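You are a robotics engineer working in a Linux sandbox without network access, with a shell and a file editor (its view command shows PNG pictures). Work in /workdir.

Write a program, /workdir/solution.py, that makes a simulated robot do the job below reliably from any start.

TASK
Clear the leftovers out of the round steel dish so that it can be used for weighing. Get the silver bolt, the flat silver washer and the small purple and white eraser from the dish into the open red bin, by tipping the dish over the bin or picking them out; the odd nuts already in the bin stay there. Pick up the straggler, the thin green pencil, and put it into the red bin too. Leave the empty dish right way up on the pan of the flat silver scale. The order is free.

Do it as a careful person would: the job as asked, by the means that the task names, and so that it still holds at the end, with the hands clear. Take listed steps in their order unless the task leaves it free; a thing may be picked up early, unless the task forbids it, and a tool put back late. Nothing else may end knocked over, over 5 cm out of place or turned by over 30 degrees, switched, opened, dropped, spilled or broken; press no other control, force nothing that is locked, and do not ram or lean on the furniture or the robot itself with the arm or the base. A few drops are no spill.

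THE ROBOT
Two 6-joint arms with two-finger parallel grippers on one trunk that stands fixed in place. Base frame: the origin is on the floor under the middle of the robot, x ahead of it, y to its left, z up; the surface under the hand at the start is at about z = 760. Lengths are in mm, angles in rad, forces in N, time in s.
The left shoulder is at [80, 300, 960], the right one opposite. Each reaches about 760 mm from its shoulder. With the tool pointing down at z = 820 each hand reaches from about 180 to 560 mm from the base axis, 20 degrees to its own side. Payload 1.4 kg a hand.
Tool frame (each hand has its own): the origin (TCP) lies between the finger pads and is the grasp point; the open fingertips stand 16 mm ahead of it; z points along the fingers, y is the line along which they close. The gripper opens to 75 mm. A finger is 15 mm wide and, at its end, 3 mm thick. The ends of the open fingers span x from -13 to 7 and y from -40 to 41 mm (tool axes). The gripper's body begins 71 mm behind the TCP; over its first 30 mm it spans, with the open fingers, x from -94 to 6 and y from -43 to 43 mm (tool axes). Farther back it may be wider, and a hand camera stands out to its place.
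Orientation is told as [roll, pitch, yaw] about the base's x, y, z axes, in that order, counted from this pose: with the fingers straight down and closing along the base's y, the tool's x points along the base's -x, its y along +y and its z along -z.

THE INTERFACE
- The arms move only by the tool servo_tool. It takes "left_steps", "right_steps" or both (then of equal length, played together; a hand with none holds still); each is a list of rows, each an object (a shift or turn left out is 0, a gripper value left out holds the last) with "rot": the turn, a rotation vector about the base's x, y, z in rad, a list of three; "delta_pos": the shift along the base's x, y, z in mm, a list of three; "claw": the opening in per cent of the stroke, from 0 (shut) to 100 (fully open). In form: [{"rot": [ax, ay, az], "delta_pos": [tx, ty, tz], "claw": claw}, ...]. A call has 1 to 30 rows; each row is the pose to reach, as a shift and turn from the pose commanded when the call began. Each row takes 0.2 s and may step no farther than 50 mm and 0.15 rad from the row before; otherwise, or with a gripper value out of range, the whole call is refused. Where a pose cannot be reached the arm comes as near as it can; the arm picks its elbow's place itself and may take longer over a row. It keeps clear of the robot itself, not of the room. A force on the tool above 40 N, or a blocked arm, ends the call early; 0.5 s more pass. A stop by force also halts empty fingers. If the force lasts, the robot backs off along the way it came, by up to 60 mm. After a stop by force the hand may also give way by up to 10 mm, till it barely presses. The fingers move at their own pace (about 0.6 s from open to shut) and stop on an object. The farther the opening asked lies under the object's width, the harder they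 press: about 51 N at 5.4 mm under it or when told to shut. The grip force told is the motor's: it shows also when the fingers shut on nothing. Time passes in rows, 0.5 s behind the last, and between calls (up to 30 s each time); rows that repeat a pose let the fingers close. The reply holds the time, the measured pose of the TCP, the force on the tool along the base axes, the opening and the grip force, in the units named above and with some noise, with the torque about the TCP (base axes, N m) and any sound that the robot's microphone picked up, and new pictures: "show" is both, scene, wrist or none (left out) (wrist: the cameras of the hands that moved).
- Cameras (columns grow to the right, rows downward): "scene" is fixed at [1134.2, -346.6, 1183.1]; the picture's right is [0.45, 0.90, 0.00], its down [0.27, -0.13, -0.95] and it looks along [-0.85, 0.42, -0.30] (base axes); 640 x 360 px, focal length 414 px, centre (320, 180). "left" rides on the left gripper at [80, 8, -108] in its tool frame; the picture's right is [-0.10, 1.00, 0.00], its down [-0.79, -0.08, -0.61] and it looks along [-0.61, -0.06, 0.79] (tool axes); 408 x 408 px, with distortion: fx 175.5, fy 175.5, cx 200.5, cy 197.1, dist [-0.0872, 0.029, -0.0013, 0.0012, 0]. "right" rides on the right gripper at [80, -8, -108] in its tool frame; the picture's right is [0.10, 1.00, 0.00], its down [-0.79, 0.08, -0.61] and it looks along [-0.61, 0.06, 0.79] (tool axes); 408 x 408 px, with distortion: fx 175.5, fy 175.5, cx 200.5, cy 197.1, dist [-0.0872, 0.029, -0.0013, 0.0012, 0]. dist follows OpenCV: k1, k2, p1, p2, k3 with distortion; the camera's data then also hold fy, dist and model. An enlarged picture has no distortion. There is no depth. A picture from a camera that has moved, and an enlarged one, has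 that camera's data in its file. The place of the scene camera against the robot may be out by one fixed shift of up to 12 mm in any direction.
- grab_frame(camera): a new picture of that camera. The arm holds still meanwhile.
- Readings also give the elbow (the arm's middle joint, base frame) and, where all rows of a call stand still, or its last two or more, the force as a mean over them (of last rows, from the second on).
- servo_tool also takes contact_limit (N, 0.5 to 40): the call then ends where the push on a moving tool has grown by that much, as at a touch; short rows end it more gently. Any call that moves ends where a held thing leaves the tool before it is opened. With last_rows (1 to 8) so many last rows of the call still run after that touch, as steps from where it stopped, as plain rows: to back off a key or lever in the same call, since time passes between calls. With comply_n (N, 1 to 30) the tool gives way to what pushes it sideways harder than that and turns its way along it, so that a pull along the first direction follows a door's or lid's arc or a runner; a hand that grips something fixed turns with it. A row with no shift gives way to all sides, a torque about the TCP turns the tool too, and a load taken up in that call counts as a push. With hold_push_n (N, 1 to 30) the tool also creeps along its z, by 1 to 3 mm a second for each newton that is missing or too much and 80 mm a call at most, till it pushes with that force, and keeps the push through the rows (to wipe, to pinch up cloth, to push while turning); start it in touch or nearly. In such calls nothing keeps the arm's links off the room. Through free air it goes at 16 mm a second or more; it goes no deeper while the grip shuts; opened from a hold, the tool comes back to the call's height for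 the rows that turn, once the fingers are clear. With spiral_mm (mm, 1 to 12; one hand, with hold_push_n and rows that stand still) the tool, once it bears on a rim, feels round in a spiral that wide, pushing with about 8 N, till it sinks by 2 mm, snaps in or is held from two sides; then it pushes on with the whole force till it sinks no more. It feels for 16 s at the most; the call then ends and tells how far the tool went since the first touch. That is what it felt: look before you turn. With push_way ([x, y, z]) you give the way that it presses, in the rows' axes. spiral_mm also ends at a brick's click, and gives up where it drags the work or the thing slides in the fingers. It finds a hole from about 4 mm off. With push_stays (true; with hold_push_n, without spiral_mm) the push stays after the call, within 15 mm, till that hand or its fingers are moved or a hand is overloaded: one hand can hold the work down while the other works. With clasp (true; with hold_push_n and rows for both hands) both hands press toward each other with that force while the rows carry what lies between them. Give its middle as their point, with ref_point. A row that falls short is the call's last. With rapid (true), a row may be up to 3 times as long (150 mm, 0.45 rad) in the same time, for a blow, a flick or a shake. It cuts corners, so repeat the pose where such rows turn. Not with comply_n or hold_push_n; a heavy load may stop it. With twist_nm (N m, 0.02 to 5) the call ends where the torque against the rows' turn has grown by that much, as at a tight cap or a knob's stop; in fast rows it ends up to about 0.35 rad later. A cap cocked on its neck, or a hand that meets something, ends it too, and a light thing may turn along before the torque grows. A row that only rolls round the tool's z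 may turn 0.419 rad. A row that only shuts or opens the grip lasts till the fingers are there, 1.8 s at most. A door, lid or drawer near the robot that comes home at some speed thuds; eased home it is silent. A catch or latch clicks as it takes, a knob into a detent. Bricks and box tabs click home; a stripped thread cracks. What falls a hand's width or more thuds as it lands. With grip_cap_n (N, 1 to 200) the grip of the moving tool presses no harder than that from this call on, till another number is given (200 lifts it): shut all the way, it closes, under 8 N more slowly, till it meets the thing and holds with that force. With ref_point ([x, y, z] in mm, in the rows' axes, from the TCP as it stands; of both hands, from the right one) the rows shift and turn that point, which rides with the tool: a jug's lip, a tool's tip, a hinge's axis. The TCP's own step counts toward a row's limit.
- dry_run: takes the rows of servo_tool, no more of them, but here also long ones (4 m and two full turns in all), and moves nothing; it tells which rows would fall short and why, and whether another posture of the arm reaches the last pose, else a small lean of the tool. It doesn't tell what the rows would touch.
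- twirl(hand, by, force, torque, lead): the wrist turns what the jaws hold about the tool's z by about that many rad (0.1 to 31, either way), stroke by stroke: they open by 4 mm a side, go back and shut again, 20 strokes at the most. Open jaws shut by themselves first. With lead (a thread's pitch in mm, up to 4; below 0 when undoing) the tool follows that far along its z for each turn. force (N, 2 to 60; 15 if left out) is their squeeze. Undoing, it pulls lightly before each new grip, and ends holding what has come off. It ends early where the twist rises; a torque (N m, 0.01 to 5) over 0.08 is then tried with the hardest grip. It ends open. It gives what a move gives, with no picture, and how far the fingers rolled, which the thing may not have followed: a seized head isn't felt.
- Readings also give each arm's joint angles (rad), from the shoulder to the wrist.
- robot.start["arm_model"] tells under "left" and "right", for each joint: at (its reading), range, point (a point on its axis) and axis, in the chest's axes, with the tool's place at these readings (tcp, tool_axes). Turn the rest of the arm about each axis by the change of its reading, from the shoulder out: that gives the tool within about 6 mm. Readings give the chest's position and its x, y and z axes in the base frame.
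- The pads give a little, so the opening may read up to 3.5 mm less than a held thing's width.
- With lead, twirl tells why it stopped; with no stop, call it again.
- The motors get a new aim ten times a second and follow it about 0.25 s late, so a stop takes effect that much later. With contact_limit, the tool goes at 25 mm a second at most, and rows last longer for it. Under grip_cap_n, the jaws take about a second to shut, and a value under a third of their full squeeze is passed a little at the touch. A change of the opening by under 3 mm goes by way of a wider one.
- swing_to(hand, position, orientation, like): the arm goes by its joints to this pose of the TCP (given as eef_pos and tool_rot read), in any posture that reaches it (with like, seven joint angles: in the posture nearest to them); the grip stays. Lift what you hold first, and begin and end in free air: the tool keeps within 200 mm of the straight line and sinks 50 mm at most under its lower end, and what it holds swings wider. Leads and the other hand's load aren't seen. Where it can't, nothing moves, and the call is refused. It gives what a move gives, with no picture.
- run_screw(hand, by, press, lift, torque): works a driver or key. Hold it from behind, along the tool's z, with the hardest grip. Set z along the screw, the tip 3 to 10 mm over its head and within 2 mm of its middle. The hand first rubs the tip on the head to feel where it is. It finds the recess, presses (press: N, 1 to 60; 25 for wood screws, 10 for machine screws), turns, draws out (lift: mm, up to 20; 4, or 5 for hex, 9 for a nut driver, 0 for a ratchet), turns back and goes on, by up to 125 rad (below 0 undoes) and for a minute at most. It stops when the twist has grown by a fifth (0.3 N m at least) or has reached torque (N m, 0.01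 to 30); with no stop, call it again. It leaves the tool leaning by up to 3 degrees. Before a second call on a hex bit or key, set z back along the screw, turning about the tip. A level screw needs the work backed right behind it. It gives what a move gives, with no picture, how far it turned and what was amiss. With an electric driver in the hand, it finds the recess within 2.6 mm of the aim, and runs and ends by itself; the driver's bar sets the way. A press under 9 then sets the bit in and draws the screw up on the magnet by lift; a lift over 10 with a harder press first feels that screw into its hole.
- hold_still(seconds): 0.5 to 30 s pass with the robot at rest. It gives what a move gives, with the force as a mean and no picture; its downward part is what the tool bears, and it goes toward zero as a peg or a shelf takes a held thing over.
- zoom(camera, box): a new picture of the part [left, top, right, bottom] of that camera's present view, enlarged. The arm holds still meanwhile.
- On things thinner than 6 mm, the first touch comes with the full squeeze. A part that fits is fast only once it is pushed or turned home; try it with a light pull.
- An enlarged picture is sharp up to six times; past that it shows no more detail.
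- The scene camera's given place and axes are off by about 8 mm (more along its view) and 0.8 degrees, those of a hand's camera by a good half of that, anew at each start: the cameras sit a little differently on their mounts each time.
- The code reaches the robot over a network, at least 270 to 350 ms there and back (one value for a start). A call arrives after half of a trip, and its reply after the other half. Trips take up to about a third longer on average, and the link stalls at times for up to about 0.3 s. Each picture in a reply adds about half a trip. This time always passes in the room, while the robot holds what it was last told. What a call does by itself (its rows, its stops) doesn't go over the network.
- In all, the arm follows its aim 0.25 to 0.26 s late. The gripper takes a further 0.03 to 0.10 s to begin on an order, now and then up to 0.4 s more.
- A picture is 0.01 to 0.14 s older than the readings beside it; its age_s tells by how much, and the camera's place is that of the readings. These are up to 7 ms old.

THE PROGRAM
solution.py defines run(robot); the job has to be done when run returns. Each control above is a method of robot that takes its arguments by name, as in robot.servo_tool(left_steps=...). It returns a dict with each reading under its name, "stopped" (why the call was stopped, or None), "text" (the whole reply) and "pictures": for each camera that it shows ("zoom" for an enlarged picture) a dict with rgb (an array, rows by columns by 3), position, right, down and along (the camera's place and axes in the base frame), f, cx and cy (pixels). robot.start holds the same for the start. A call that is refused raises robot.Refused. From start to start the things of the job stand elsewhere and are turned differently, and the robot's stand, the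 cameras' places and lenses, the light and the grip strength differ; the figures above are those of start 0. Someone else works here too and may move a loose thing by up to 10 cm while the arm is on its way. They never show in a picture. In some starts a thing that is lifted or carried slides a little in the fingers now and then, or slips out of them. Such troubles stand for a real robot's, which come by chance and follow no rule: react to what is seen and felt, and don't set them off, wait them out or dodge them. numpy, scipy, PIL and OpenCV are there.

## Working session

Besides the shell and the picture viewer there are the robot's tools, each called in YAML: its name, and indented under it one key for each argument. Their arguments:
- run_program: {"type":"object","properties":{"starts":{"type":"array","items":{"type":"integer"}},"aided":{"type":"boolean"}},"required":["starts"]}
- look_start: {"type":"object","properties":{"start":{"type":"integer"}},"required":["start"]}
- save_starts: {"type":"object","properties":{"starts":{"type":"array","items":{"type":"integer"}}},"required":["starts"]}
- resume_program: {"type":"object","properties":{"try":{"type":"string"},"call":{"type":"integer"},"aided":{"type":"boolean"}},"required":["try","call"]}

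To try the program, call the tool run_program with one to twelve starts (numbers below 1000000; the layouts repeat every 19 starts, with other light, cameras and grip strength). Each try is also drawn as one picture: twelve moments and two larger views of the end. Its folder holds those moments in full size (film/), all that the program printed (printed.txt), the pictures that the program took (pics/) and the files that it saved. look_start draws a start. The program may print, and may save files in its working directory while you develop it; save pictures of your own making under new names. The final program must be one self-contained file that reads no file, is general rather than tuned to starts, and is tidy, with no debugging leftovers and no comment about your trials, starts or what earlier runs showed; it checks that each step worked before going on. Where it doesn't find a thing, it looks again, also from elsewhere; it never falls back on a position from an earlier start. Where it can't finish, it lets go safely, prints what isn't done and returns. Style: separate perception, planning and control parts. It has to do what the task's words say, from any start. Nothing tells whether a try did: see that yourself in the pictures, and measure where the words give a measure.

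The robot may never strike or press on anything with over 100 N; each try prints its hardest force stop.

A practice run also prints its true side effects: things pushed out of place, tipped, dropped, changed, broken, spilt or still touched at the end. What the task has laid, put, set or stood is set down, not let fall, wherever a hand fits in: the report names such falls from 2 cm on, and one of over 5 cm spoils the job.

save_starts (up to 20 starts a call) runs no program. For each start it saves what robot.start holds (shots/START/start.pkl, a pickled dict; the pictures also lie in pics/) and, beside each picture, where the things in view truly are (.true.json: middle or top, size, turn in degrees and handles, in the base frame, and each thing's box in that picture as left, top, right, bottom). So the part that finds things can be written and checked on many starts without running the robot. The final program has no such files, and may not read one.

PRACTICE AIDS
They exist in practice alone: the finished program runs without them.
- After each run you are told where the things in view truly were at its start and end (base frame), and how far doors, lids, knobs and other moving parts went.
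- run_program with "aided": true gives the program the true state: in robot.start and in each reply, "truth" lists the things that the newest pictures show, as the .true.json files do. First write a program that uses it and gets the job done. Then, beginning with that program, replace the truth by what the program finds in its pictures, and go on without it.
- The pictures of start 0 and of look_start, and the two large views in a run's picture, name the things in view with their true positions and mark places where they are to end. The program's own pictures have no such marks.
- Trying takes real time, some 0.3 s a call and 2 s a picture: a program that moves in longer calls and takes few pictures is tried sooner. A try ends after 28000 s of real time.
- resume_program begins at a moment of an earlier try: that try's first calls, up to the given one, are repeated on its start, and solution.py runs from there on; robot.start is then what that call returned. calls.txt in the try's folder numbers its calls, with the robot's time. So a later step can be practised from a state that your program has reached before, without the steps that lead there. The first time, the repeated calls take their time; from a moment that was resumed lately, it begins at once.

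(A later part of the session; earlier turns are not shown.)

```bash
cd /workdir && ls && wc -l src/* && cat src/a_head.py src/b_geom.py src/c_things.py
```

```text
__pycache__
dev.py
ex.py
lib.py
pics
runs
shots
solution.py
src
start0
t1.py
t2.py
t3.py
t4.py
t5.py
t6.py
t7.py
t8.py
t9.py
tr.py
v
vv.py
   14 src/a_head.py
  153 src/b_geom.py
   54 src/c_things.py
  142 src/d_view.py
  334 src/e_shapes.py
  261 src/p_plan.py
  958 total
"""Empty the steel dish and the stray pencil into the red bin, and stand the dish on the scale.

Parts: geometry and kinematics, perception, planning, control, and the job itself.
Lengths are in mm and angles in rad. A pose is a 4 x 4 matrix in the base frame.
"""
import itertools

import cv2
import numpy as np
from scipy import ndimage
from scipy.optimize import least_squares
from scipy.spatial.transform import Rotation

HANDS = ("left", "right")


# ======================================================================================
# Geometry and kinematics
# ======================================================================================

UP = np.array([0.0, 0.0, 1.0])
TOOL_DOWN = np.diag([-1.0, 1.0, -1.0])


def unit(v):
    v = np.asarray(v, float)
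    return v / np.maximum(np.linalg.norm(v, axis=-1, keepdims=True), 1e-9)


def wrap(angle):
    return (angle + np.pi) % (2 * np.pi) - np.pi


def heading(angle):
    return np.stack([np.cos(angle), np.sin(angle), np.zeros_like(angle, float)], axis=-1)


def turn(vector):
    """The rotation matrix of a rotation vector (or of many)."""
    return Rotation.from_rotvec(np.asarray(vector, float)).as_matrix()


def grid(*values):
    """All combinations of the values, as one array for each."""
    return [a.ravel() for a in np.meshgrid(*[np.asarray(v, float) for v in values], indexing="ij")]


def about(axis, angles):
    return turn(np.asarray(axis, float) * np.asarray(angles, float)[..., None])


def turn_vector(matrix):
    return Rotation.from_matrix(matrix).as_rotvec()


def pose(position=(0, 0, 0), axes=np.eye(3)):
    position, axes = np.asarray(position, float), np.asarray(axes, float)
    out = np.zeros(np.broadcast_shapes(position.shape[:-1], axes.shape[:-2]) + (4, 4))
    out[..., :3, :3], out[..., :3, 3], out[..., 3, 3] = axes, position, 1.0
    return out


def flat_pose(x, y, z, yaw):
    return pose((x, y, z), turn(UP * yaw))


def yaw_of(frame):
    return np.arctan2(frame[..., 1, 0], frame[..., 0, 0])


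def inverse(frame):
    back = np.swapaxes(frame[..., :3, :3], -1, -2)
    return pose(-(back @ frame[..., :3, 3:])[..., 0], back)


def apply(frame, points):
    """Points (n x 3) given in a frame (or in each of many), in that frame's parent."""
    return np.asarray(points, float) @ np.swapaxes(frame[..., :3, :3], -1, -2) + frame[..., None, :3, 3]


def shifted(frame, by):
    out = np.array(frame, float)
    out[..., :3, 3] += by
    return out


def gap(a, b):
    """The distance and the angle between two poses."""
    return np.linalg.norm(a[:3, 3] - b[:3, 3]), np.linalg.norm(turn_vector(b[:3, :3] @ a[:3, :3].T))


def blend(a, b, step=25.0, angle_step=0.09):
    """Poses on the straight way from a (left out) to b."""
    distance, angle = gap(a, b)
    count = max(1, int(np.ceil(max(distance / step, angle / angle_step))))
    share = np.arange(1, count + 1)[:, None] / count
    spin = turn_vector(b[:3, :3] @ a[:3, :3].T)
    return pose(a[:3, 3] + share * (b[:3, 3] - a[:3, 3]), turn(share * spin) @ a[:3, :3])


class Arm:
    """Closed-form kinematics of one arm, built from the robot's own arm model.

    Its angles are: swing about the vertical, pitch of the upper arm, of the forearm and of the
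    wrist (each against the link before), sideways bend of the wrist, and roll of the hand.
    """

    JOINTS = [0, 1, 3, 4, 5, 6]

    def __init__(self, model, chest):
        point = np.array(model["point"])[self.JOINTS] + chest
        axis = np.array(model["axis"])[self.JOINTS]
        tool = pose(np.array(model["tcp"]) + chest, np.array(model["tool_axes"]).T)
        wrist = point[5] + axis[5] * np.dot(point[4] - point[5], axis[5])
        self.base = np.array([point[0, 0], point[0, 1], point[1, 2]])
        self.shoulder_out = np.linalg.norm(point[1, :2] - point[0, :2])
        self.links = [np.linalg.norm(b - a) for a, b in zip(point[1:4], [point[2], point[3], wrist])]
        self.wrist_in_tool = apply(inverse(tool), wrist[None])[0]
        now = self.inverse(tool)
        side = heading(now[0] + np.pi / 2)
        wrist_link = unit(wrist - point[3])
        own_axes = np.array([UP, side, side, side, np.cross(wrist_link, side), tool[:3, 2]])
        self.sign = np.sign(np.sum(own_axes * axis, axis=1))
        self.zero = now - self.sign * np.array(model["at"])[self.JOINTS]
        self.limits = np.sort(self.zero[:, None] + self.sign[:, None] * np.array(model["range"])[self.JOINTS], axis=1)

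    def from_readings(self, joints):
        return self.zero + self.sign * np.asarray(joints)[self.JOINTS]

    def inverse(self, tool):
        """The angles for tool poses; the elbow's is 0 (straight) where the pose is too far off."""
        wrist = tool[..., :3, :3] @ self.wrist_in_tool + tool[..., :3, 3] - self.base
        swing = np.arctan2(wrist[..., 1], wrist[..., 0])
        out, side = heading(swing), heading(swing + np.pi / 2)
        x, z = tool[..., :3, 0], tool[..., :3, 2]
        bend = np.arcsin(np.clip(np.sum(z * side, -1), -1, 1))
        pitch = np.arctan2(np.sum(z * out, -1), z[..., 2]) % (2 * np.pi)
        upper, fore, last = self.links
        ahead = np.hypot(wrist[..., 0], wrist[..., 1]) - self.shoulder_out - last * np.sin(pitch)
        above = wrist[..., 2] - last * np.cos(pitch)
        elbow = np.arccos(np.clip((ahead ** 2 + above ** 2 - upper ** 2 - fore ** 2) / (2 * upper * fore), -1, 1))
        shoulder = np.arctan2(ahead, above) - np.arctan2(fore * np.sin(elbow), upper + fore * np.cos(elbow))
        x_rest = np.cos(pitch)[..., None] * out - np.sin(pitch)[..., None] * UP
        roll = np.arctan2(np.sum(np.cross(x_rest, x) * z, -1), np.sum(x_rest * x, -1))
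        return np.stack([swing, shoulder, elbow, wrap(pitch - shoulder - elbow), bend, roll], axis=-1)

    def joints(self, q):
        """The places of the shoulder, the elbow, the wrist's first joint and the wrist's middle."""
        out = heading(q[..., 0])
        places = [self.base + self.shoulder_out * out]
        for length, pitch in zip(self.links, np.moveaxis(np.cumsum(q[..., 1:4], axis=-1), -1, 0)):
            places.append(places[-1] + length * (np.sin(pitch)[..., None] * out + np.cos(pitch)[..., None] * UP))
        return places

    def forward(self, q):
        out, side = heading(q[..., 0]), heading(q[..., 0] + np.pi / 2)
        pitch, bend, roll = np.sum(q[..., 1:4], axis=-1)[..., None], q[..., 4:5], q[..., 5:6]
        z = np.cos(bend) * (np.sin(pitch) * out + np.cos(pitch) * UP) + np.sin(bend) * side
        x_rest = np.cos(pitch) * out - np.sin(pitch) * UP
        x = np.cos(roll) * x_rest + np.sin(roll) * np.cross(z, x_rest)
        axes = np.stack([x, np.cross(z, x), z], axis=-1)
        return pose(self.joints(q)[3] - axes @ self.wrist_in_tool, axes)

    def slack(self, q):
        """How far the angles stay from their limits, from a straight elbow and from a locked wrist."""
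        to_limit = np.minimum(q - self.limits[:, 0], self.limits[:, 1] - q).min(axis=-1)
        return np.minimum(to_limit, np.minimum(q[..., 2] - 0.25, 1.5 - np.abs(q[..., 4])))


# ======================================================================================
# What the things and the hand are like
# ======================================================================================
# A thing's frame stands at the middle of its underside, with z up. The bin's low front and
# the scale's display face their frames' -y; the pencil lies along its frame's x.

TABLE = 760.0
DISH_RADIUS, DISH_HEIGHT = 74.0, 42.0
DISH_FLOOR_RADIUS, DISH_FLOOR = 61.0, 13.0
DISH_FLARE = np.radians(18)
BIN_SIZE = np.array([150.0, 235.0, 125.0])
BIN_FRONT, BIN_WALL = 62.0, 6.0
SCALE_SIZE = np.array([170.0, 220.0, 18.0])
SCALE_PAN = np.array([0.0, 18.0, 18.0])
PENCIL_LENGTH, PENCIL_RADIUS = 172.0, 4.0
FINGERTIP, STROKE = 16.0, 75.0


def ring(radius, height, count):
    return radius * heading(np.arange(count) * 2 * np.pi / count) + UP * height


def balls(points, radius):
    return np.column_stack([points, np.full(len(points), float(radius))])


def ball_row(a, b, count, radius):
    return balls(np.linspace(a, b, count), radius)


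def finger_balls(opening):
    """Balls (x, y, z, radius) that fill both fingers, in the tool frame."""
    rows = []
    for z, back, radius, count in ((13, -7, 3, 3), (4, -15, 3.5, 4), (-6, -23, 4.5, 4), (-17, -31, 6, 4),
                                   (-30, -40, 8.5, 4), (-46, -55, 12, 4), (-60, -80, 13, 6)):
        for side in (-1, 1):
            y = side * (opening / 2 + radius)
            rows.append(ball_row((7 - radius, y, z), (back, y, z), count, radius))
    return np.vstack(rows)


PALM_BALLS = np.vstack(
    [ball_row((-4, y, -73), (-84, y, -73), 6, 12) for y in (-36, 36)]
    + [ball_row((x, -18, -73), (x, 18, -73), 3, 12) for x in (-4, -84)]
    + [ball_row((-44, 0, -105), (-44, 0, -165), 3, 33), balls([(-80, 0, -100)], 18),
       ball_row((0, 0, -125), (70, 0, -120), 6, 12), balls([(88, -7, -118), (88, 7, -118)], 18)])
DISH_BALLS = np.vstack([balls(ring(70, 38, 32), 5), balls(ring(58, 20, 20), 9), balls(ring(46, 7, 12), 7)])
PENCIL_BALLS = ball_row((-82, 0, 4), (82, 0, 4), 15, PENCIL_RADIUS)


def moved_balls(frame, shape):
    return np.column_stack([apply(frame, shape[:, :3]), shape[:, 3]])
```

```bash
cd /workdir && cat src/d_view.py src/e_shapes.py
```

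```text
# ======================================================================================
# Perception
# ======================================================================================

class Camera:
    """A pinhole camera with lens distortion; frame has x right, y down and z along the view."""

    def __init__(self, frame, focal, centre, size, distortion=None):
        self.frame, self.focal, self.centre, self.size, self.distortion = frame, focal, centre, size, distortion

    @classmethod
    def of(cls, picture):
        axes = Rotation.from_matrix(np.column_stack([picture[k] for k in ("right", "down", "along")])).as_matrix()
        return cls(pose(picture["position"], axes), np.array([picture["f"], picture.get("fy", picture["f"])]),
                   np.array([picture["cx"], picture["cy"]]) - 0.5, np.array(picture["rgb"].shape[1::-1]), picture.get("dist"))

    def at(self, frame):
        return Camera(frame, self.focal, self.centre, self.size, self.distortion)

    @property
    def place(self):
        return self.frame[:3, 3]

    def bend(self, flat):
        if self.distortion is None:
            return flat
        k1, k2, p1, p2, k3 = self.distortion
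        x, y = flat[..., 0], flat[..., 1]
        r2 = np.minimum(x * x + y * y, 6.0)
        gain = 1 + r2 * (k1 + r2 * (k2 + r2 * k3))
        return np.stack([x * gain + 2 * p1 * x * y + p2 * (r2 + 2 * x * x), y * gain + p1 * (r2 + 2 * y * y) + 2 * p2 * x * y], -1)

    def project(self, points):
        """Pixels of points; those behind the camera land far outside the picture."""
        local = (points - self.place) @ self.frame[:3, :3]
        pixels = self.bend(local[..., :2] / np.maximum(local[..., 2:], 1.0)) * self.focal + self.centre
        return np.where(local[..., 2:] > 1.0, np.clip(pixels, -9000, 9000), -9000.0)

    def rays(self, pixels):
        bent = (np.asarray(pixels, float) - self.centre) / self.focal
        flat = bent.copy()
        for _ in range(10):
            flat += bent - self.bend(flat)
        return unit(np.concatenate([flat, np.ones_like(flat[..., :1])], axis=-1) @ self.frame[:3, :3].T)

    def on_level(self, pixels, height):
        """Where the pixels' rays meet a level plane."""
        rays = self.rays(pixels)
        return self.place + rays * ((height - self.place[2]) / np.minimum(rays[..., 2:], -0.02))

    def sees(self, pixels, border=0):
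        return np.all((pixels >= border) & (pixels <= self.size - 1 - border), axis=-1)


def sample(image, pixels):
    """The image's values at pixels of any shape; 0 outside."""
    flat = np.asarray(pixels, np.float32).reshape(-1, 2)
    padded = np.pad(flat, ((0, -len(flat) % 1024), (0, 0))).reshape(-1, 1024, 2)
    values = cv2.remap(image, padded, None, cv2.INTER_LINEAR)
    return values.reshape((-1,) + image.shape[2:])[:len(flat)].reshape(np.shape(pixels)[:-1] + image.shape[2:])


class View:
    """A picture with its camera, its colours made neutral and the robot's own parts masked out."""

    def __init__(self, picture, camera, robot_balls, tool=None):
        self.camera, self.tool = camera, tool
        self.pivot = camera.place if tool is None else tool[:3, 3]
        self.tilt_doubt, self.height_doubt = (0.014, 10.0) if tool is None else (0.04, 7.0)
        hidden = np.zeros(picture["rgb"].shape[:2], np.uint8)
        around = heading(np.arange(10) * np.pi / 5) @ camera.frame[:3, :3].T
        for *centre, radius in robot_balls:
            if (centre - camera.place) @ camera.frame[:3, 2] > radius + 8:
                outline = camera.project(centre + (radius + 3) * around)
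                cv2.fillConvexPoly(hidden, cv2.convexHull(outline.astype(np.int32)), 1)
        self.free = 1.0 - cv2.dilate(hidden, np.ones((5, 5), np.uint8)).astype(np.float32)
        rgb = cv2.GaussianBlur(picture["rgb"].astype(np.float32), (0, 0), 0.7)
        top, low = rgb.max(axis=2), rgb.min(axis=2)
        plain = (top > 70) & (top < 245) & (top - low < 0.25 * top)
        if plain.sum() > 500:
            rgb *= 1 / np.median(rgb[plain] / rgb[plain].mean(axis=1, keepdims=True), axis=0)
        r, g, b = np.moveaxis(rgb, -1, 0)
        self.rgb, self.grey = rgb, np.log(rgb.mean(axis=2) + 30)
        self.red = np.clip(((r - np.maximum(g, b)) / (r + 12) - 0.12) / 0.2, 0, 1) * (g - b < 0.3 * (r - b))
        self.red = self.red.astype(np.float32)
        self.green = (g - np.maximum(r, b)) / (g + 15)
        self.purple = (np.minimum(b - g, 2.5 * (r - g)) / (b + 15) > 0.2) & (b > r)

    def open_at(self, pixels):
        return sample(self.free, pixels) > 0.99

    def edge_map(self, height, low, high, cell):
        """Edge directions on a level plane seen from above, as complex numbers of the doubled angle."""
        x, y = np.meshgrid(np.arange(low[0], high[0], cell), np.arange(low[1], high[1], cell))
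        pixels = self.camera.project(np.stack([x, y, np.full_like(x, height)], axis=-1))
        flat = cv2.GaussianBlur(sample(self.grey, pixels), (0, 0), 0.6)
        slope = (cv2.Sobel(flat, cv2.CV_32F, 1, 0) + 1j * cv2.Sobel(flat, cv2.CV_32F, 0, 1)) / 8
        usable = cv2.erode(self.open_at(pixels).astype(np.uint8), np.ones((5, 5), np.uint8))
        return (slope ** 2 / (np.abs(slope) ** 2 + 0.025 ** 2) * usable).astype(np.complex64)


class Outline:
    """Points on a thing's edges, with the edges' directions, in the thing's frame."""

    def __init__(self, lines, step):
        pieces = [(a + share * (b - a), unit(b - a), number)
                  for number, line in enumerate(lines) for a, b in zip(np.array(line[:-1], float), np.array(line[1:], float))
                  for count in [max(1, round(np.linalg.norm(b - a) / step))] for share in (np.arange(count) + 0.5) / count]
        self.points, self.along, self.line = (np.array(part) for part in zip(*pieces))

    def seen_by(self, camera, frame):
        """The points' pixels and the edges' normals there."""
        pixels = camera.project(apply(frame, self.points))
        along = unit(camera.project(apply(frame, self.points + self.along)) - pixels)
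        return pixels, np.stack([along[..., 1], -along[..., 0]], axis=-1)


def loop(points):
    return np.vstack([points, points[:1]])


def edge_offsets(image, pixels, normals, reach, contrast, falling=False):
    """How far along each normal the best edge lies, and how clear it is (0 to 1)."""
    steps = np.arange(-reach - 1.0, reach + 1.01, 0.5)
    along = normals[:, ::-1] * (1, -1)
    spots = pixels[:, None, None] + steps[:, None, None] * normals[:, None, None] + np.arange(-2, 3)[:, None] * along[:, None, None]
    profile = sample(image, spots).mean(axis=2)
    slope = (profile[:, :-4] - profile[:, 4:]) / 2
    slope = np.maximum(slope, 0) if falling else np.abs(slope)
    steps = steps[2:-2]
    peak = np.pad((slope[:, 1:-1] >= slope[:, :-2]) & (slope[:, 1:-1] >= slope[:, 2:]), ((0, 0), (1, 1)))
    clarity = peak * slope / (slope + contrast)
    best = np.argmax(clarity * np.exp(-0.5 * (steps / reach) ** 2), axis=1)
    return steps[best], clarity[np.arange(len(best)), best]


def nudged(frame, change, pivot):
    """The frame turned about the pivot and shifted, by a turn vector and a shift in one vector."""
    spin = turn(change[:3])
    return pose(spin @ (frame[:3, 3] - pivot) + pivot + change[3:], spin @ frame[:3, :3])


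class Sighting:
    """A thing found in one view.

    frame is its level pose as the arm's readings would place it, tilt the turn by which the
    camera truly differs from its reading, support how much of the outline in view the picture
    bears out, and seen how much of the outline is in view.
    """

    def __init__(self, frame, support, seen, tilt=np.zeros(3)):
        self.frame, self.support, self.seen, self.tilt = frame, support, seen, tilt

    @property
    def weight(self):
        return self.support * min(1.0, self.seen / 0.7)


class Shape:
    """How one kind of thing shows in a view, and how its pose is fitted to the edges there."""

    contrast, falling = 0.03, False
    CELL = 3.0

    def image(self, view):
        return view.grey

    def chosen(self, view, frame, pixels, normals):
        """Which edge points the thing itself does not hide, and the normals to search along."""
        return np.ones(len(pixels), bool), normals

    def match(self, view, frame, reach):
        """Usable edge points, where the picture shows them, their normals, clarity and share."""
        pixels, normals = self.outline.seen_by(view.camera, frame)
        showing, normals = self.chosen(view, frame, pixels, normals)
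        which = np.flatnonzero(showing & view.open_at(pixels + (reach + 1) * normals) & view.open_at(pixels - (reach + 1) * normals))
        if len(which) < 12:
            return None
        offset, clarity = edge_offsets(self.image(view), pixels[which], normals[which], reach, self.contrast, self.falling)
        return which, pixels[which] + offset[:, None] * normals[which], normals[which], clarity, len(which) / showing.sum()

    def adjust(self, views, place, doubt, reaches):
        """The six numbers for which place(view, numbers) lies best on the views' edges.

        doubt tells how far each may stray from 0. Also gives the support and the share seen.
        """
        numbers, probes = np.zeros(6), np.vstack([np.zeros(6), np.diag(doubt * 1e-3)])
        for reach in reaches:
            matches = [(view, *found) for view in views for found in [self.match(view, place(view, numbers), reach)] if found]
            if not matches:
                return numbers, 0.0, 0.0
            clarity = np.concatenate([match[4] for match in matches])
            for _ in range(3):
                misses = np.hstack([
                    np.sum((view.camera.project(apply(place(view, numbers + probes), self.outline.points[which])) - found) * normals, -1)
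                    for view, which, found, normals, _, _ in matches])
                slopes = (misses[1:] - misses[0]).T * 1e3
                weights = clarity ** 2 / (1 + (misses[0] / max(0.8, reach / 3)) ** 2) * min(1, 40 / len(clarity)) / max(0.6, reach / 5) ** 2
                normal = slopes.T @ (weights[:, None] * slopes) + np.eye(6)
                numbers = numbers - doubt * np.linalg.solve(normal, slopes.T @ (weights * misses[0]) + numbers / doubt)
        support = np.mean(np.minimum(clarity / 0.6, 1) * np.exp(-0.5 * (misses[0] / 1.0) ** 2))
        return numbers, support - 0.004 * np.sum((numbers / doubt) ** 2), np.mean([match[5] for match in matches])

    def fit(self, view, guess, reaches=(6, 6, 4, 3, 2, 2)):
        """The sighting of the thing standing near a guess."""
        def level(numbers):
            return pose(guess[:3, 3] + numbers[..., :3], about(UP, numbers[..., 3]) @ guess[:3, :3])

        def place(view, numbers):
            spin = turn(numbers[..., 4:] @ np.eye(3)[:2])
            return pose(view.pivot - spin @ view.pivot, spin) @ level(numbers)

        doubt = np.array([40, 40, view.height_doubt, 0.3, view.tilt_doubt, view.tilt_doubt])
        numbers, support, seen = self.adjust([view], place, doubt, reaches)
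        sighting = Sighting(level(numbers), support, seen, -np.append(numbers[4:], 0))
        sighting.apparent = place(view, numbers)
        sighting.support *= self.likeness(view, sighting.apparent) if seen else 0.0
        return sighting

    def likeness(self, view, frame):
        """From 0 to 1: whether the colours inside the outline suit the thing."""
        return 1.0

    def find(self, view, height, low, high):
        """The best sighting of the thing standing at that height between two corners, or None."""
        fits = [self.fit(view, guess) for guess in self.guesses(view, height, np.asarray(low, float), np.asarray(high, float))]
        return max(fits, key=lambda sighting: sighting.weight, default=None)

    def votes(self, edges, outline, frame):
        """How well the outline, turned and scaled by frame, fits the edge map at each cell."""
        points, along = outline.points @ frame[:2].T / self.CELL, unit(outline.along @ frame[:2].T)
        half = int(np.abs(points).max()) + 4
        kernel = np.zeros((2 * half + 1, 2 * half + 1), np.complex64)
        cells = np.round(points).astype(int) + half
        np.add.at(kernel, (cells[:, 1], cells[:, 0]), -(along[:, 0] + 1j * along[:, 1]) ** 2 / len(points))
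        return sum(cv2.filter2D(np.ascontiguousarray(part(edges)), -1, cv2.GaussianBlur(np.ascontiguousarray(part(kernel)), (0, 0), 0.9),
                                borderType=cv2.BORDER_CONSTANT) for part in (np.real, np.imag))

    def peaks(self, votes, low, count):
        """The x, y and layer of the strongest separate peaks in a stack of vote maps."""
        best = votes.max(axis=0)
        rows, columns = np.nonzero((best == ndimage.maximum_filter(best, 5)) & (best > 0.08))
        order = np.argsort(-best[rows, columns])[:count]
        return [(*(low + self.CELL * np.array([columns[i], rows[i]])), votes[:, rows[i], columns[i]].argmax()) for i in order]


def colourless_share(view, points):
    """The share of the visible points where the picture has hardly any colour and is not black."""
    pixels = view.camera.project(points)
    colours = sample(view.rgb, pixels)[view.open_at(pixels)]
    if len(colours) == 0:
        return 0.0
    return np.mean((np.ptp(colours, axis=1) < 0.25 * colours.max(axis=1)) & (colours.max(axis=1) > 35))


class DishShape(Shape):
    rim = Outline([loop(ring(DISH_RADIUS, DISH_HEIGHT - 1, 144))], 20)
    outline = Outline([loop(ring(DISH_RADIUS, DISH_HEIGHT - 1, 72)), loop(ring(DISH_FLOOR_RADIUS - 2, DISH_FLOOR, 40)),
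                       loop(ring(DISH_FLOOR_RADIUS + 1, DISH_FLOOR - 1, 40))], 20)

    def chosen(self, view, frame, pixels, normals):
        eye, points = apply(inverse(frame), view.camera.place[None])[0], self.outline.points
        to_eye = eye - points
        at_rim = points + to_eye * ((DISH_HEIGHT - points[:, 2:]) / np.maximum(to_eye[:, 2:], 1.0))
        radius = np.hypot(at_rim[:, 0], at_rim[:, 1])
        facing = np.sum(to_eye * (unit(points * (1, 1, 0)) - UP * np.tan(DISH_FLARE)), axis=1) > 0
        line = self.outline.line
        return (line == 0) | ((line == 1) & (radius < DISH_RADIUS - 5)) | ((line == 2) & facing & (radius > DISH_RADIUS + 5)), normals

    def likeness(self, view, frame):
        inside = np.vstack([ring(radius, DISH_HEIGHT, 16) for radius in (30, 50, 65)])
        return np.clip(colourless_share(view, apply(frame, inside)) / 0.65, 0, 1)

    def guesses(self, view, height, low, high):
        edges = view.edge_map(height + DISH_HEIGHT, low - 90, high + 90, self.CELL)
        votes = np.array([self.votes(edges, self.rim, np.eye(3) * size) for size in (0.93, 0.965, 1.0, 1.035, 1.07)])
        return [flat_pose(x, y, height, 0) for x, y, _ in self.peaks(votes, low - 90, 7)]


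class ScaleShape(Shape):
    CORNER = 19.0
    EDGE = loop(np.vstack([(SCALE_SIZE / (2, 2, 1) - (19, 19, 1)) * (x, y, 1) + 19 * heading((k + np.linspace(0, 1, 5)) * np.pi / 2)
                           for k, (x, y) in enumerate(((1, 1), (-1, 1), (-1, -1), (1, -1)))]))
    DISPLAY = loop(np.array([(-30, -99, 18), (30, -99, 18), (30, -75, 18), (-30, -75, 18)]))
    BUTTON = loop(ring(9, 20, 10) + (55, -87, 0))
    border = Outline([EDGE], 3)
    outline = Outline([EDGE, DISPLAY, BUTTON], 7)

    def likeness(self, view, frame):
        """The face is plain grey, and the display's digits and the button mark one end only."""
        def roughness(points):
            pixels = view.camera.project(apply(frame, points))
            return np.std(np.diff(sample(view.grey, pixels))) if view.open_at(pixels).mean() > 0.9 else None

        face = np.column_stack([*grid(np.linspace(-60, 60, 5), np.linspace(-50, 90, 6)), np.full(30, SCALE_SIZE[2])])
        strip = np.linspace((-40, -87, 18), (68, -87, 18), 28)
        front, back = roughness(strip), roughness(strip * (-1, -1, 1))
        marked = 0.8 if front is None else np.clip(0.5 + 0.25 * np.log2(max(front, 1e-3) / max(back or 0.0, 0.015)), 0.4, 1)
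        return np.clip(colourless_share(view, apply(frame, face)) / 0.85, 0, 1) ** 2 * marked

    def guesses(self, view, height, low, high):
        edges = view.edge_map(height + SCALE_SIZE[2], low - 140, high + 140, self.CELL)
        layers = list(itertools.product(np.radians(np.arange(0, 180, 4)), (0.95, 1.0, 1.05)))
        votes = np.array([self.votes(edges, self.border, about(UP, yaw) * size) for yaw, size in layers])
        return [flat_pose(x, y, height, layers[layer][0] + flip) for x, y, layer in self.peaks(votes, low - 140, 6) for flip in (0, np.pi)]


class BinShape(Shape):
    contrast, falling = 0.1, True
    corners = np.array(list(itertools.product((-1, 1), (-1, 1), (0, 1)))) * BIN_SIZE / (2, 2, 1)
    outline = Outline([corners[[0, 1, 3, 7, 5, 4, 6, 2, 0, 4]], corners[[2, 3]], corners[[6, 7]],
                       corners[[0, 4]] + UP * BIN_FRONT], 8)
    FACES = np.array([np.vstack([corners[[0, 4]], corners[[4, 0]] + UP * BIN_FRONT]), corners[[0, 1, 3, 2]],
                      corners[[4, 5, 7, 6]], corners[[2, 3, 7, 6]], corners[[0, 2, 6, 4]]])
    LABEL = np.array([[(-55, -118, 28), (55, -118, 28), (55, -118, 55), (-55, -118, 55)]], float)

    def image(self, view):
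        return view.red

    def cover(self, camera, frame, faces, shrink=1):
        """The mask of the pixels that the faces fill, in a picture shrunk by that much."""
        mask = np.zeros(camera.size[::-1] // shrink, np.uint8)
        share = np.arange(4)[:, None] / 4
        rims = (faces[:, :, None] * (1 - share) + np.roll(faces, -1, axis=1)[:, :, None] * share).reshape(len(faces), -1, 3)
        for rim in camera.project(apply(frame, rims)):
            rim = rim[rim[:, 0] > -9000]
            if len(rim) > 2:
                cv2.fillPoly(mask, [np.round((rim + 0.5) / shrink * 4 - 2).astype(np.int32)], 1, shift=2)
        return mask

    def red_cover(self, camera, frame, shrink):
        mask = self.cover(camera, frame, self.FACES, shrink)
        if apply(inverse(frame), camera.place[None])[0, 1] < -BIN_SIZE[1] / 2:
            mask &= 1 - self.cover(camera, frame, self.LABEL, shrink)
        return mask

    def chosen(self, view, frame, pixels, normals):
        cover = self.cover(view.camera, frame, self.FACES).astype(np.float32)
        ahead, behind = sample(cover, pixels + 3 * normals), sample(cover, pixels - 3 * normals)
        outside = ~view.camera.sees(pixels, 3)
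        return (np.abs(ahead - behind) > 0.7) | (outside & (np.arange(len(pixels)) % 2 == 0)), normals * np.sign(behind - ahead)[:, None]

    def red_patch(self, view):
        """The largest red patch and the mask of usable pixels, both at half size."""
        free = cv2.resize(view.free, None, fx=0.5, fy=0.5, interpolation=cv2.INTER_AREA) > 0.99
        red = cv2.resize(view.red, None, fx=0.5, fy=0.5, interpolation=cv2.INTER_AREA) > 0.5
        labels, count = ndimage.label(ndimage.binary_dilation(red, iterations=2))
        sizes = np.bincount(labels[red], minlength=count + 1)
        return red & free & (sizes[labels] >= max(0.15 * sizes.max(), 60)), free

    def overlap(self, view, frame, red, free):
        cover = (self.red_cover(view.camera, frame, 2) > 0) & free
        return (cover & red).sum() / max((cover | red).sum(), 1)

    def likeness(self, view, frame):
        return np.clip(self.overlap(view, frame, *self.red_patch(view)) / 0.95, 0, 1) ** 3

    def guesses(self, view, height, low, high):
        red, free = self.red_patch(view)
        if red.sum() < 150:
            return []
        middle = view.camera.on_level(2 * np.argwhere(red).mean(axis=0)[::-1], height + 60)
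        found = []
        for yaw in np.radians(np.arange(0, 360, 30)):
            state = np.array([middle[0], middle[1], yaw])
            score = self.overlap(view, flat_pose(*state[:2], height, yaw), red, free)
            for size in (32, 16, 8, 4):
                for _ in range(4):
                    trials = state + np.vstack([np.eye(3), -np.eye(3)]) * (size, size, size / 130)
                    scores = [self.overlap(view, flat_pose(x, y, height, angle), red, free) for x, y, angle in trials]
                    if max(scores) <= score:
                        break
                    state, score = trials[np.argmax(scores)], max(scores)
            found.append((score, state))
        found.sort(key=lambda entry: -entry[0])
        frames = [flat_pose(x, y, height, yaw) for _, (x, y, yaw) in found[:4]]
        return frames + [frames[0] @ flat_pose(0, 0, 0, np.pi)]


class PencilShape:
    """The pencil shows as a thin green line with a wooden point at one end, a ferrule at the other."""

    GREEN_LENGTH, GREEN_OFFSET = 128.0, 5.0

    def find(self, view, height, low, high):
        labels, count = ndimage.label((view.green > 0.085) & (view.free > 0), np.ones((3, 3)))
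        sightings = []
        for number in np.flatnonzero(np.bincount(labels.ravel())[1:] >= 20) + 1:
            rows, columns = np.nonzero(labels == number)
            points = view.camera.on_level(np.column_stack([columns, rows]), height + PENCIL_RADIUS)
            middle = points.mean(axis=0)
            if np.all(middle[:2] > np.subtract(low, 60)) and np.all(middle[:2] < np.add(high, 60)):
                along = np.linalg.svd(points - middle, full_matrices=False)[2][0]
                sightings.append(self.trace(view, middle, along, height))
        return max(filter(None, sightings), key=lambda sighting: sighting.weight, default=None)

    def strip(self, view, middle, along, steps):
        """The greenness across the line at each step along it, and where the line is in view."""
        spine = middle + steps[:, None] * along
        pixels = view.camera.project(spine)
        run = unit(view.camera.project(spine + along) - pixels)
        depth = np.maximum((spine - view.camera.place) @ view.camera.frame[:3, 2], 30)
        across = run[:, ::-1] * (1, -1) * np.maximum(view.camera.focal[0] * PENCIL_RADIUS / depth, 1.5)[:, None]
        spots = pixels[:, None] + np.linspace(-4, 4, 17)[:, None] * across[:, None]
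        return spots, sample(view.green, spots), view.open_at(pixels)

    def trace(self, view, middle, along, height):
        steps = np.arange(-180.0, 181.0, 2.0)
        for _ in range(3):
            spots, green, in_view = self.strip(view, middle, along, steps)
            core, flanks = green[:, 6:11].max(axis=1), np.maximum(green[:, :2].mean(axis=1), green[:, -2:].mean(axis=1))
            thin = in_view & (core > 0.07) & (core > flanks + 0.06)
            if thin.sum() < 15:
                return None
            thin &= core > 0.4 * np.median(core[thin])
            runs, _ = ndimage.label(ndimage.binary_closing(thin, np.ones(9)))
            thin &= runs == np.bincount(runs[thin]).argmax()
            if thin.sum() < 15:
                return None
            weights = np.maximum(green[thin, 3:14] - 0.4 * core[thin, None], 0)
            centres = np.sum(spots[thin, 3:14] * weights[..., None], axis=1) / weights.sum(axis=1)[:, None]
            points = view.camera.on_level(centres, height + PENCIL_RADIUS)
            middle = points.mean(axis=0)
            along = np.linalg.svd(points - middle, full_matrices=False)[2][0]
        first, last = np.sort((points - middle) @ along)[[0, -1]] + (-1, 1)
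        beyond = view.camera.project(middle + np.array([first - np.arange(3, 11, 2), last + np.arange(3, 11, 2)])[..., None] * along)
        ends = view.open_at(beyond).all(axis=1)
        colours = sample(view.rgb, beyond).mean(axis=1)
        wooden = (colours[:, 0] - colours[:, 2]) / (colours[:, 0] + 15)
        length = last - first
        if ends.all():
            centre, point_ahead = (first + last) / 2, wooden[1] > wooden[0]
            support = np.exp(-0.5 * ((length - self.GREEN_LENGTH) / 25) ** 2)
        else:
            centre = first + self.GREEN_LENGTH / 2 if ends[0] else last - self.GREEN_LENGTH / 2 if ends[1] else 0.0
            point_ahead = wooden[0] < 0.15 if ends[0] else wooden[1] > 0.15
            support = np.exp(-0.5 * (max(length - self.GREEN_LENGTH, 0) / 25) ** 2) * min(1.0, length / 70)
        middle = middle + centre * along
        along = along if point_ahead else -along
        x, y, _ = middle - self.GREEN_OFFSET * along
        evenness = np.clip(2 * thin.sum() / (np.ptp(steps[thin]) + 2), 0, 1)
        return Sighting(flat_pose(x, y, height, np.arctan2(along[1], along[0])), support * evenness, (0.3, 0.5, 1.0)[ends.sum()])


SHAPES = {"bin": BinShape(), "dish": DishShape(), "scale": ScaleShape(), "pencil": PencilShape()}


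def find_fingertips(picture, expected):
    """The pixels of the two open fingertips near the expected ones, or None if they don't stand out."""
    rows, columns = np.mgrid[-20:41, -30:31] / 2.0
    bright = cv2.resize(np.log(picture["rgb"].max(axis=2).astype(np.float32) + 10), None, fx=2, fy=2, interpolation=cv2.INTER_CUBIC)
    tips = []
    for outward, (column, row) in zip((-1, 1), np.round(2 * expected).astype(int)):
        wedge = (rows > 0) & (outward * columns > -1 - 0.15 * rows) & (outward * columns < 1 + 0.6 * rows)
        window = np.minimum(bright[row - 70:row + 91, column - 80:column + 81], np.log(140))
        scores = cv2.matchTemplate(window, cv2.GaussianBlur(1 - wedge.astype(np.float32), (0, 0), 1.5), cv2.TM_CCOEFF_NORMED)
        _, best, _, (right, down) = cv2.minMaxLoc(scores)
        if best < 0.85:
            return None
        tips.append((np.array([column + right - 50, row + down - 50]) - 0.5) / 2)
    return np.array(tips)


def mount_error(picture, tool):
    """How far a hand camera truly sits from its given place (tool axes), told by the open fingertips."""
    camera = Camera.of(picture)
    camera = camera.at(inverse(tool) @ camera.frame)
    tips = np.array([(2.0, side * (STROKE / 2 + 1.5), FINGERTIP) for side in (-1, 1)])
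    pixels = find_fingertips(picture, camera.project(tips))
    if pixels is None:
        return None
    across = np.array([np.eye(3) - np.outer(ray, ray) for ray in camera.rays(pixels)])
    error = np.linalg.solve(across.sum(axis=0), np.einsum("nij,nj->i", across, tips - camera.place))
    return error if np.linalg.norm(error) < 25 else None
```

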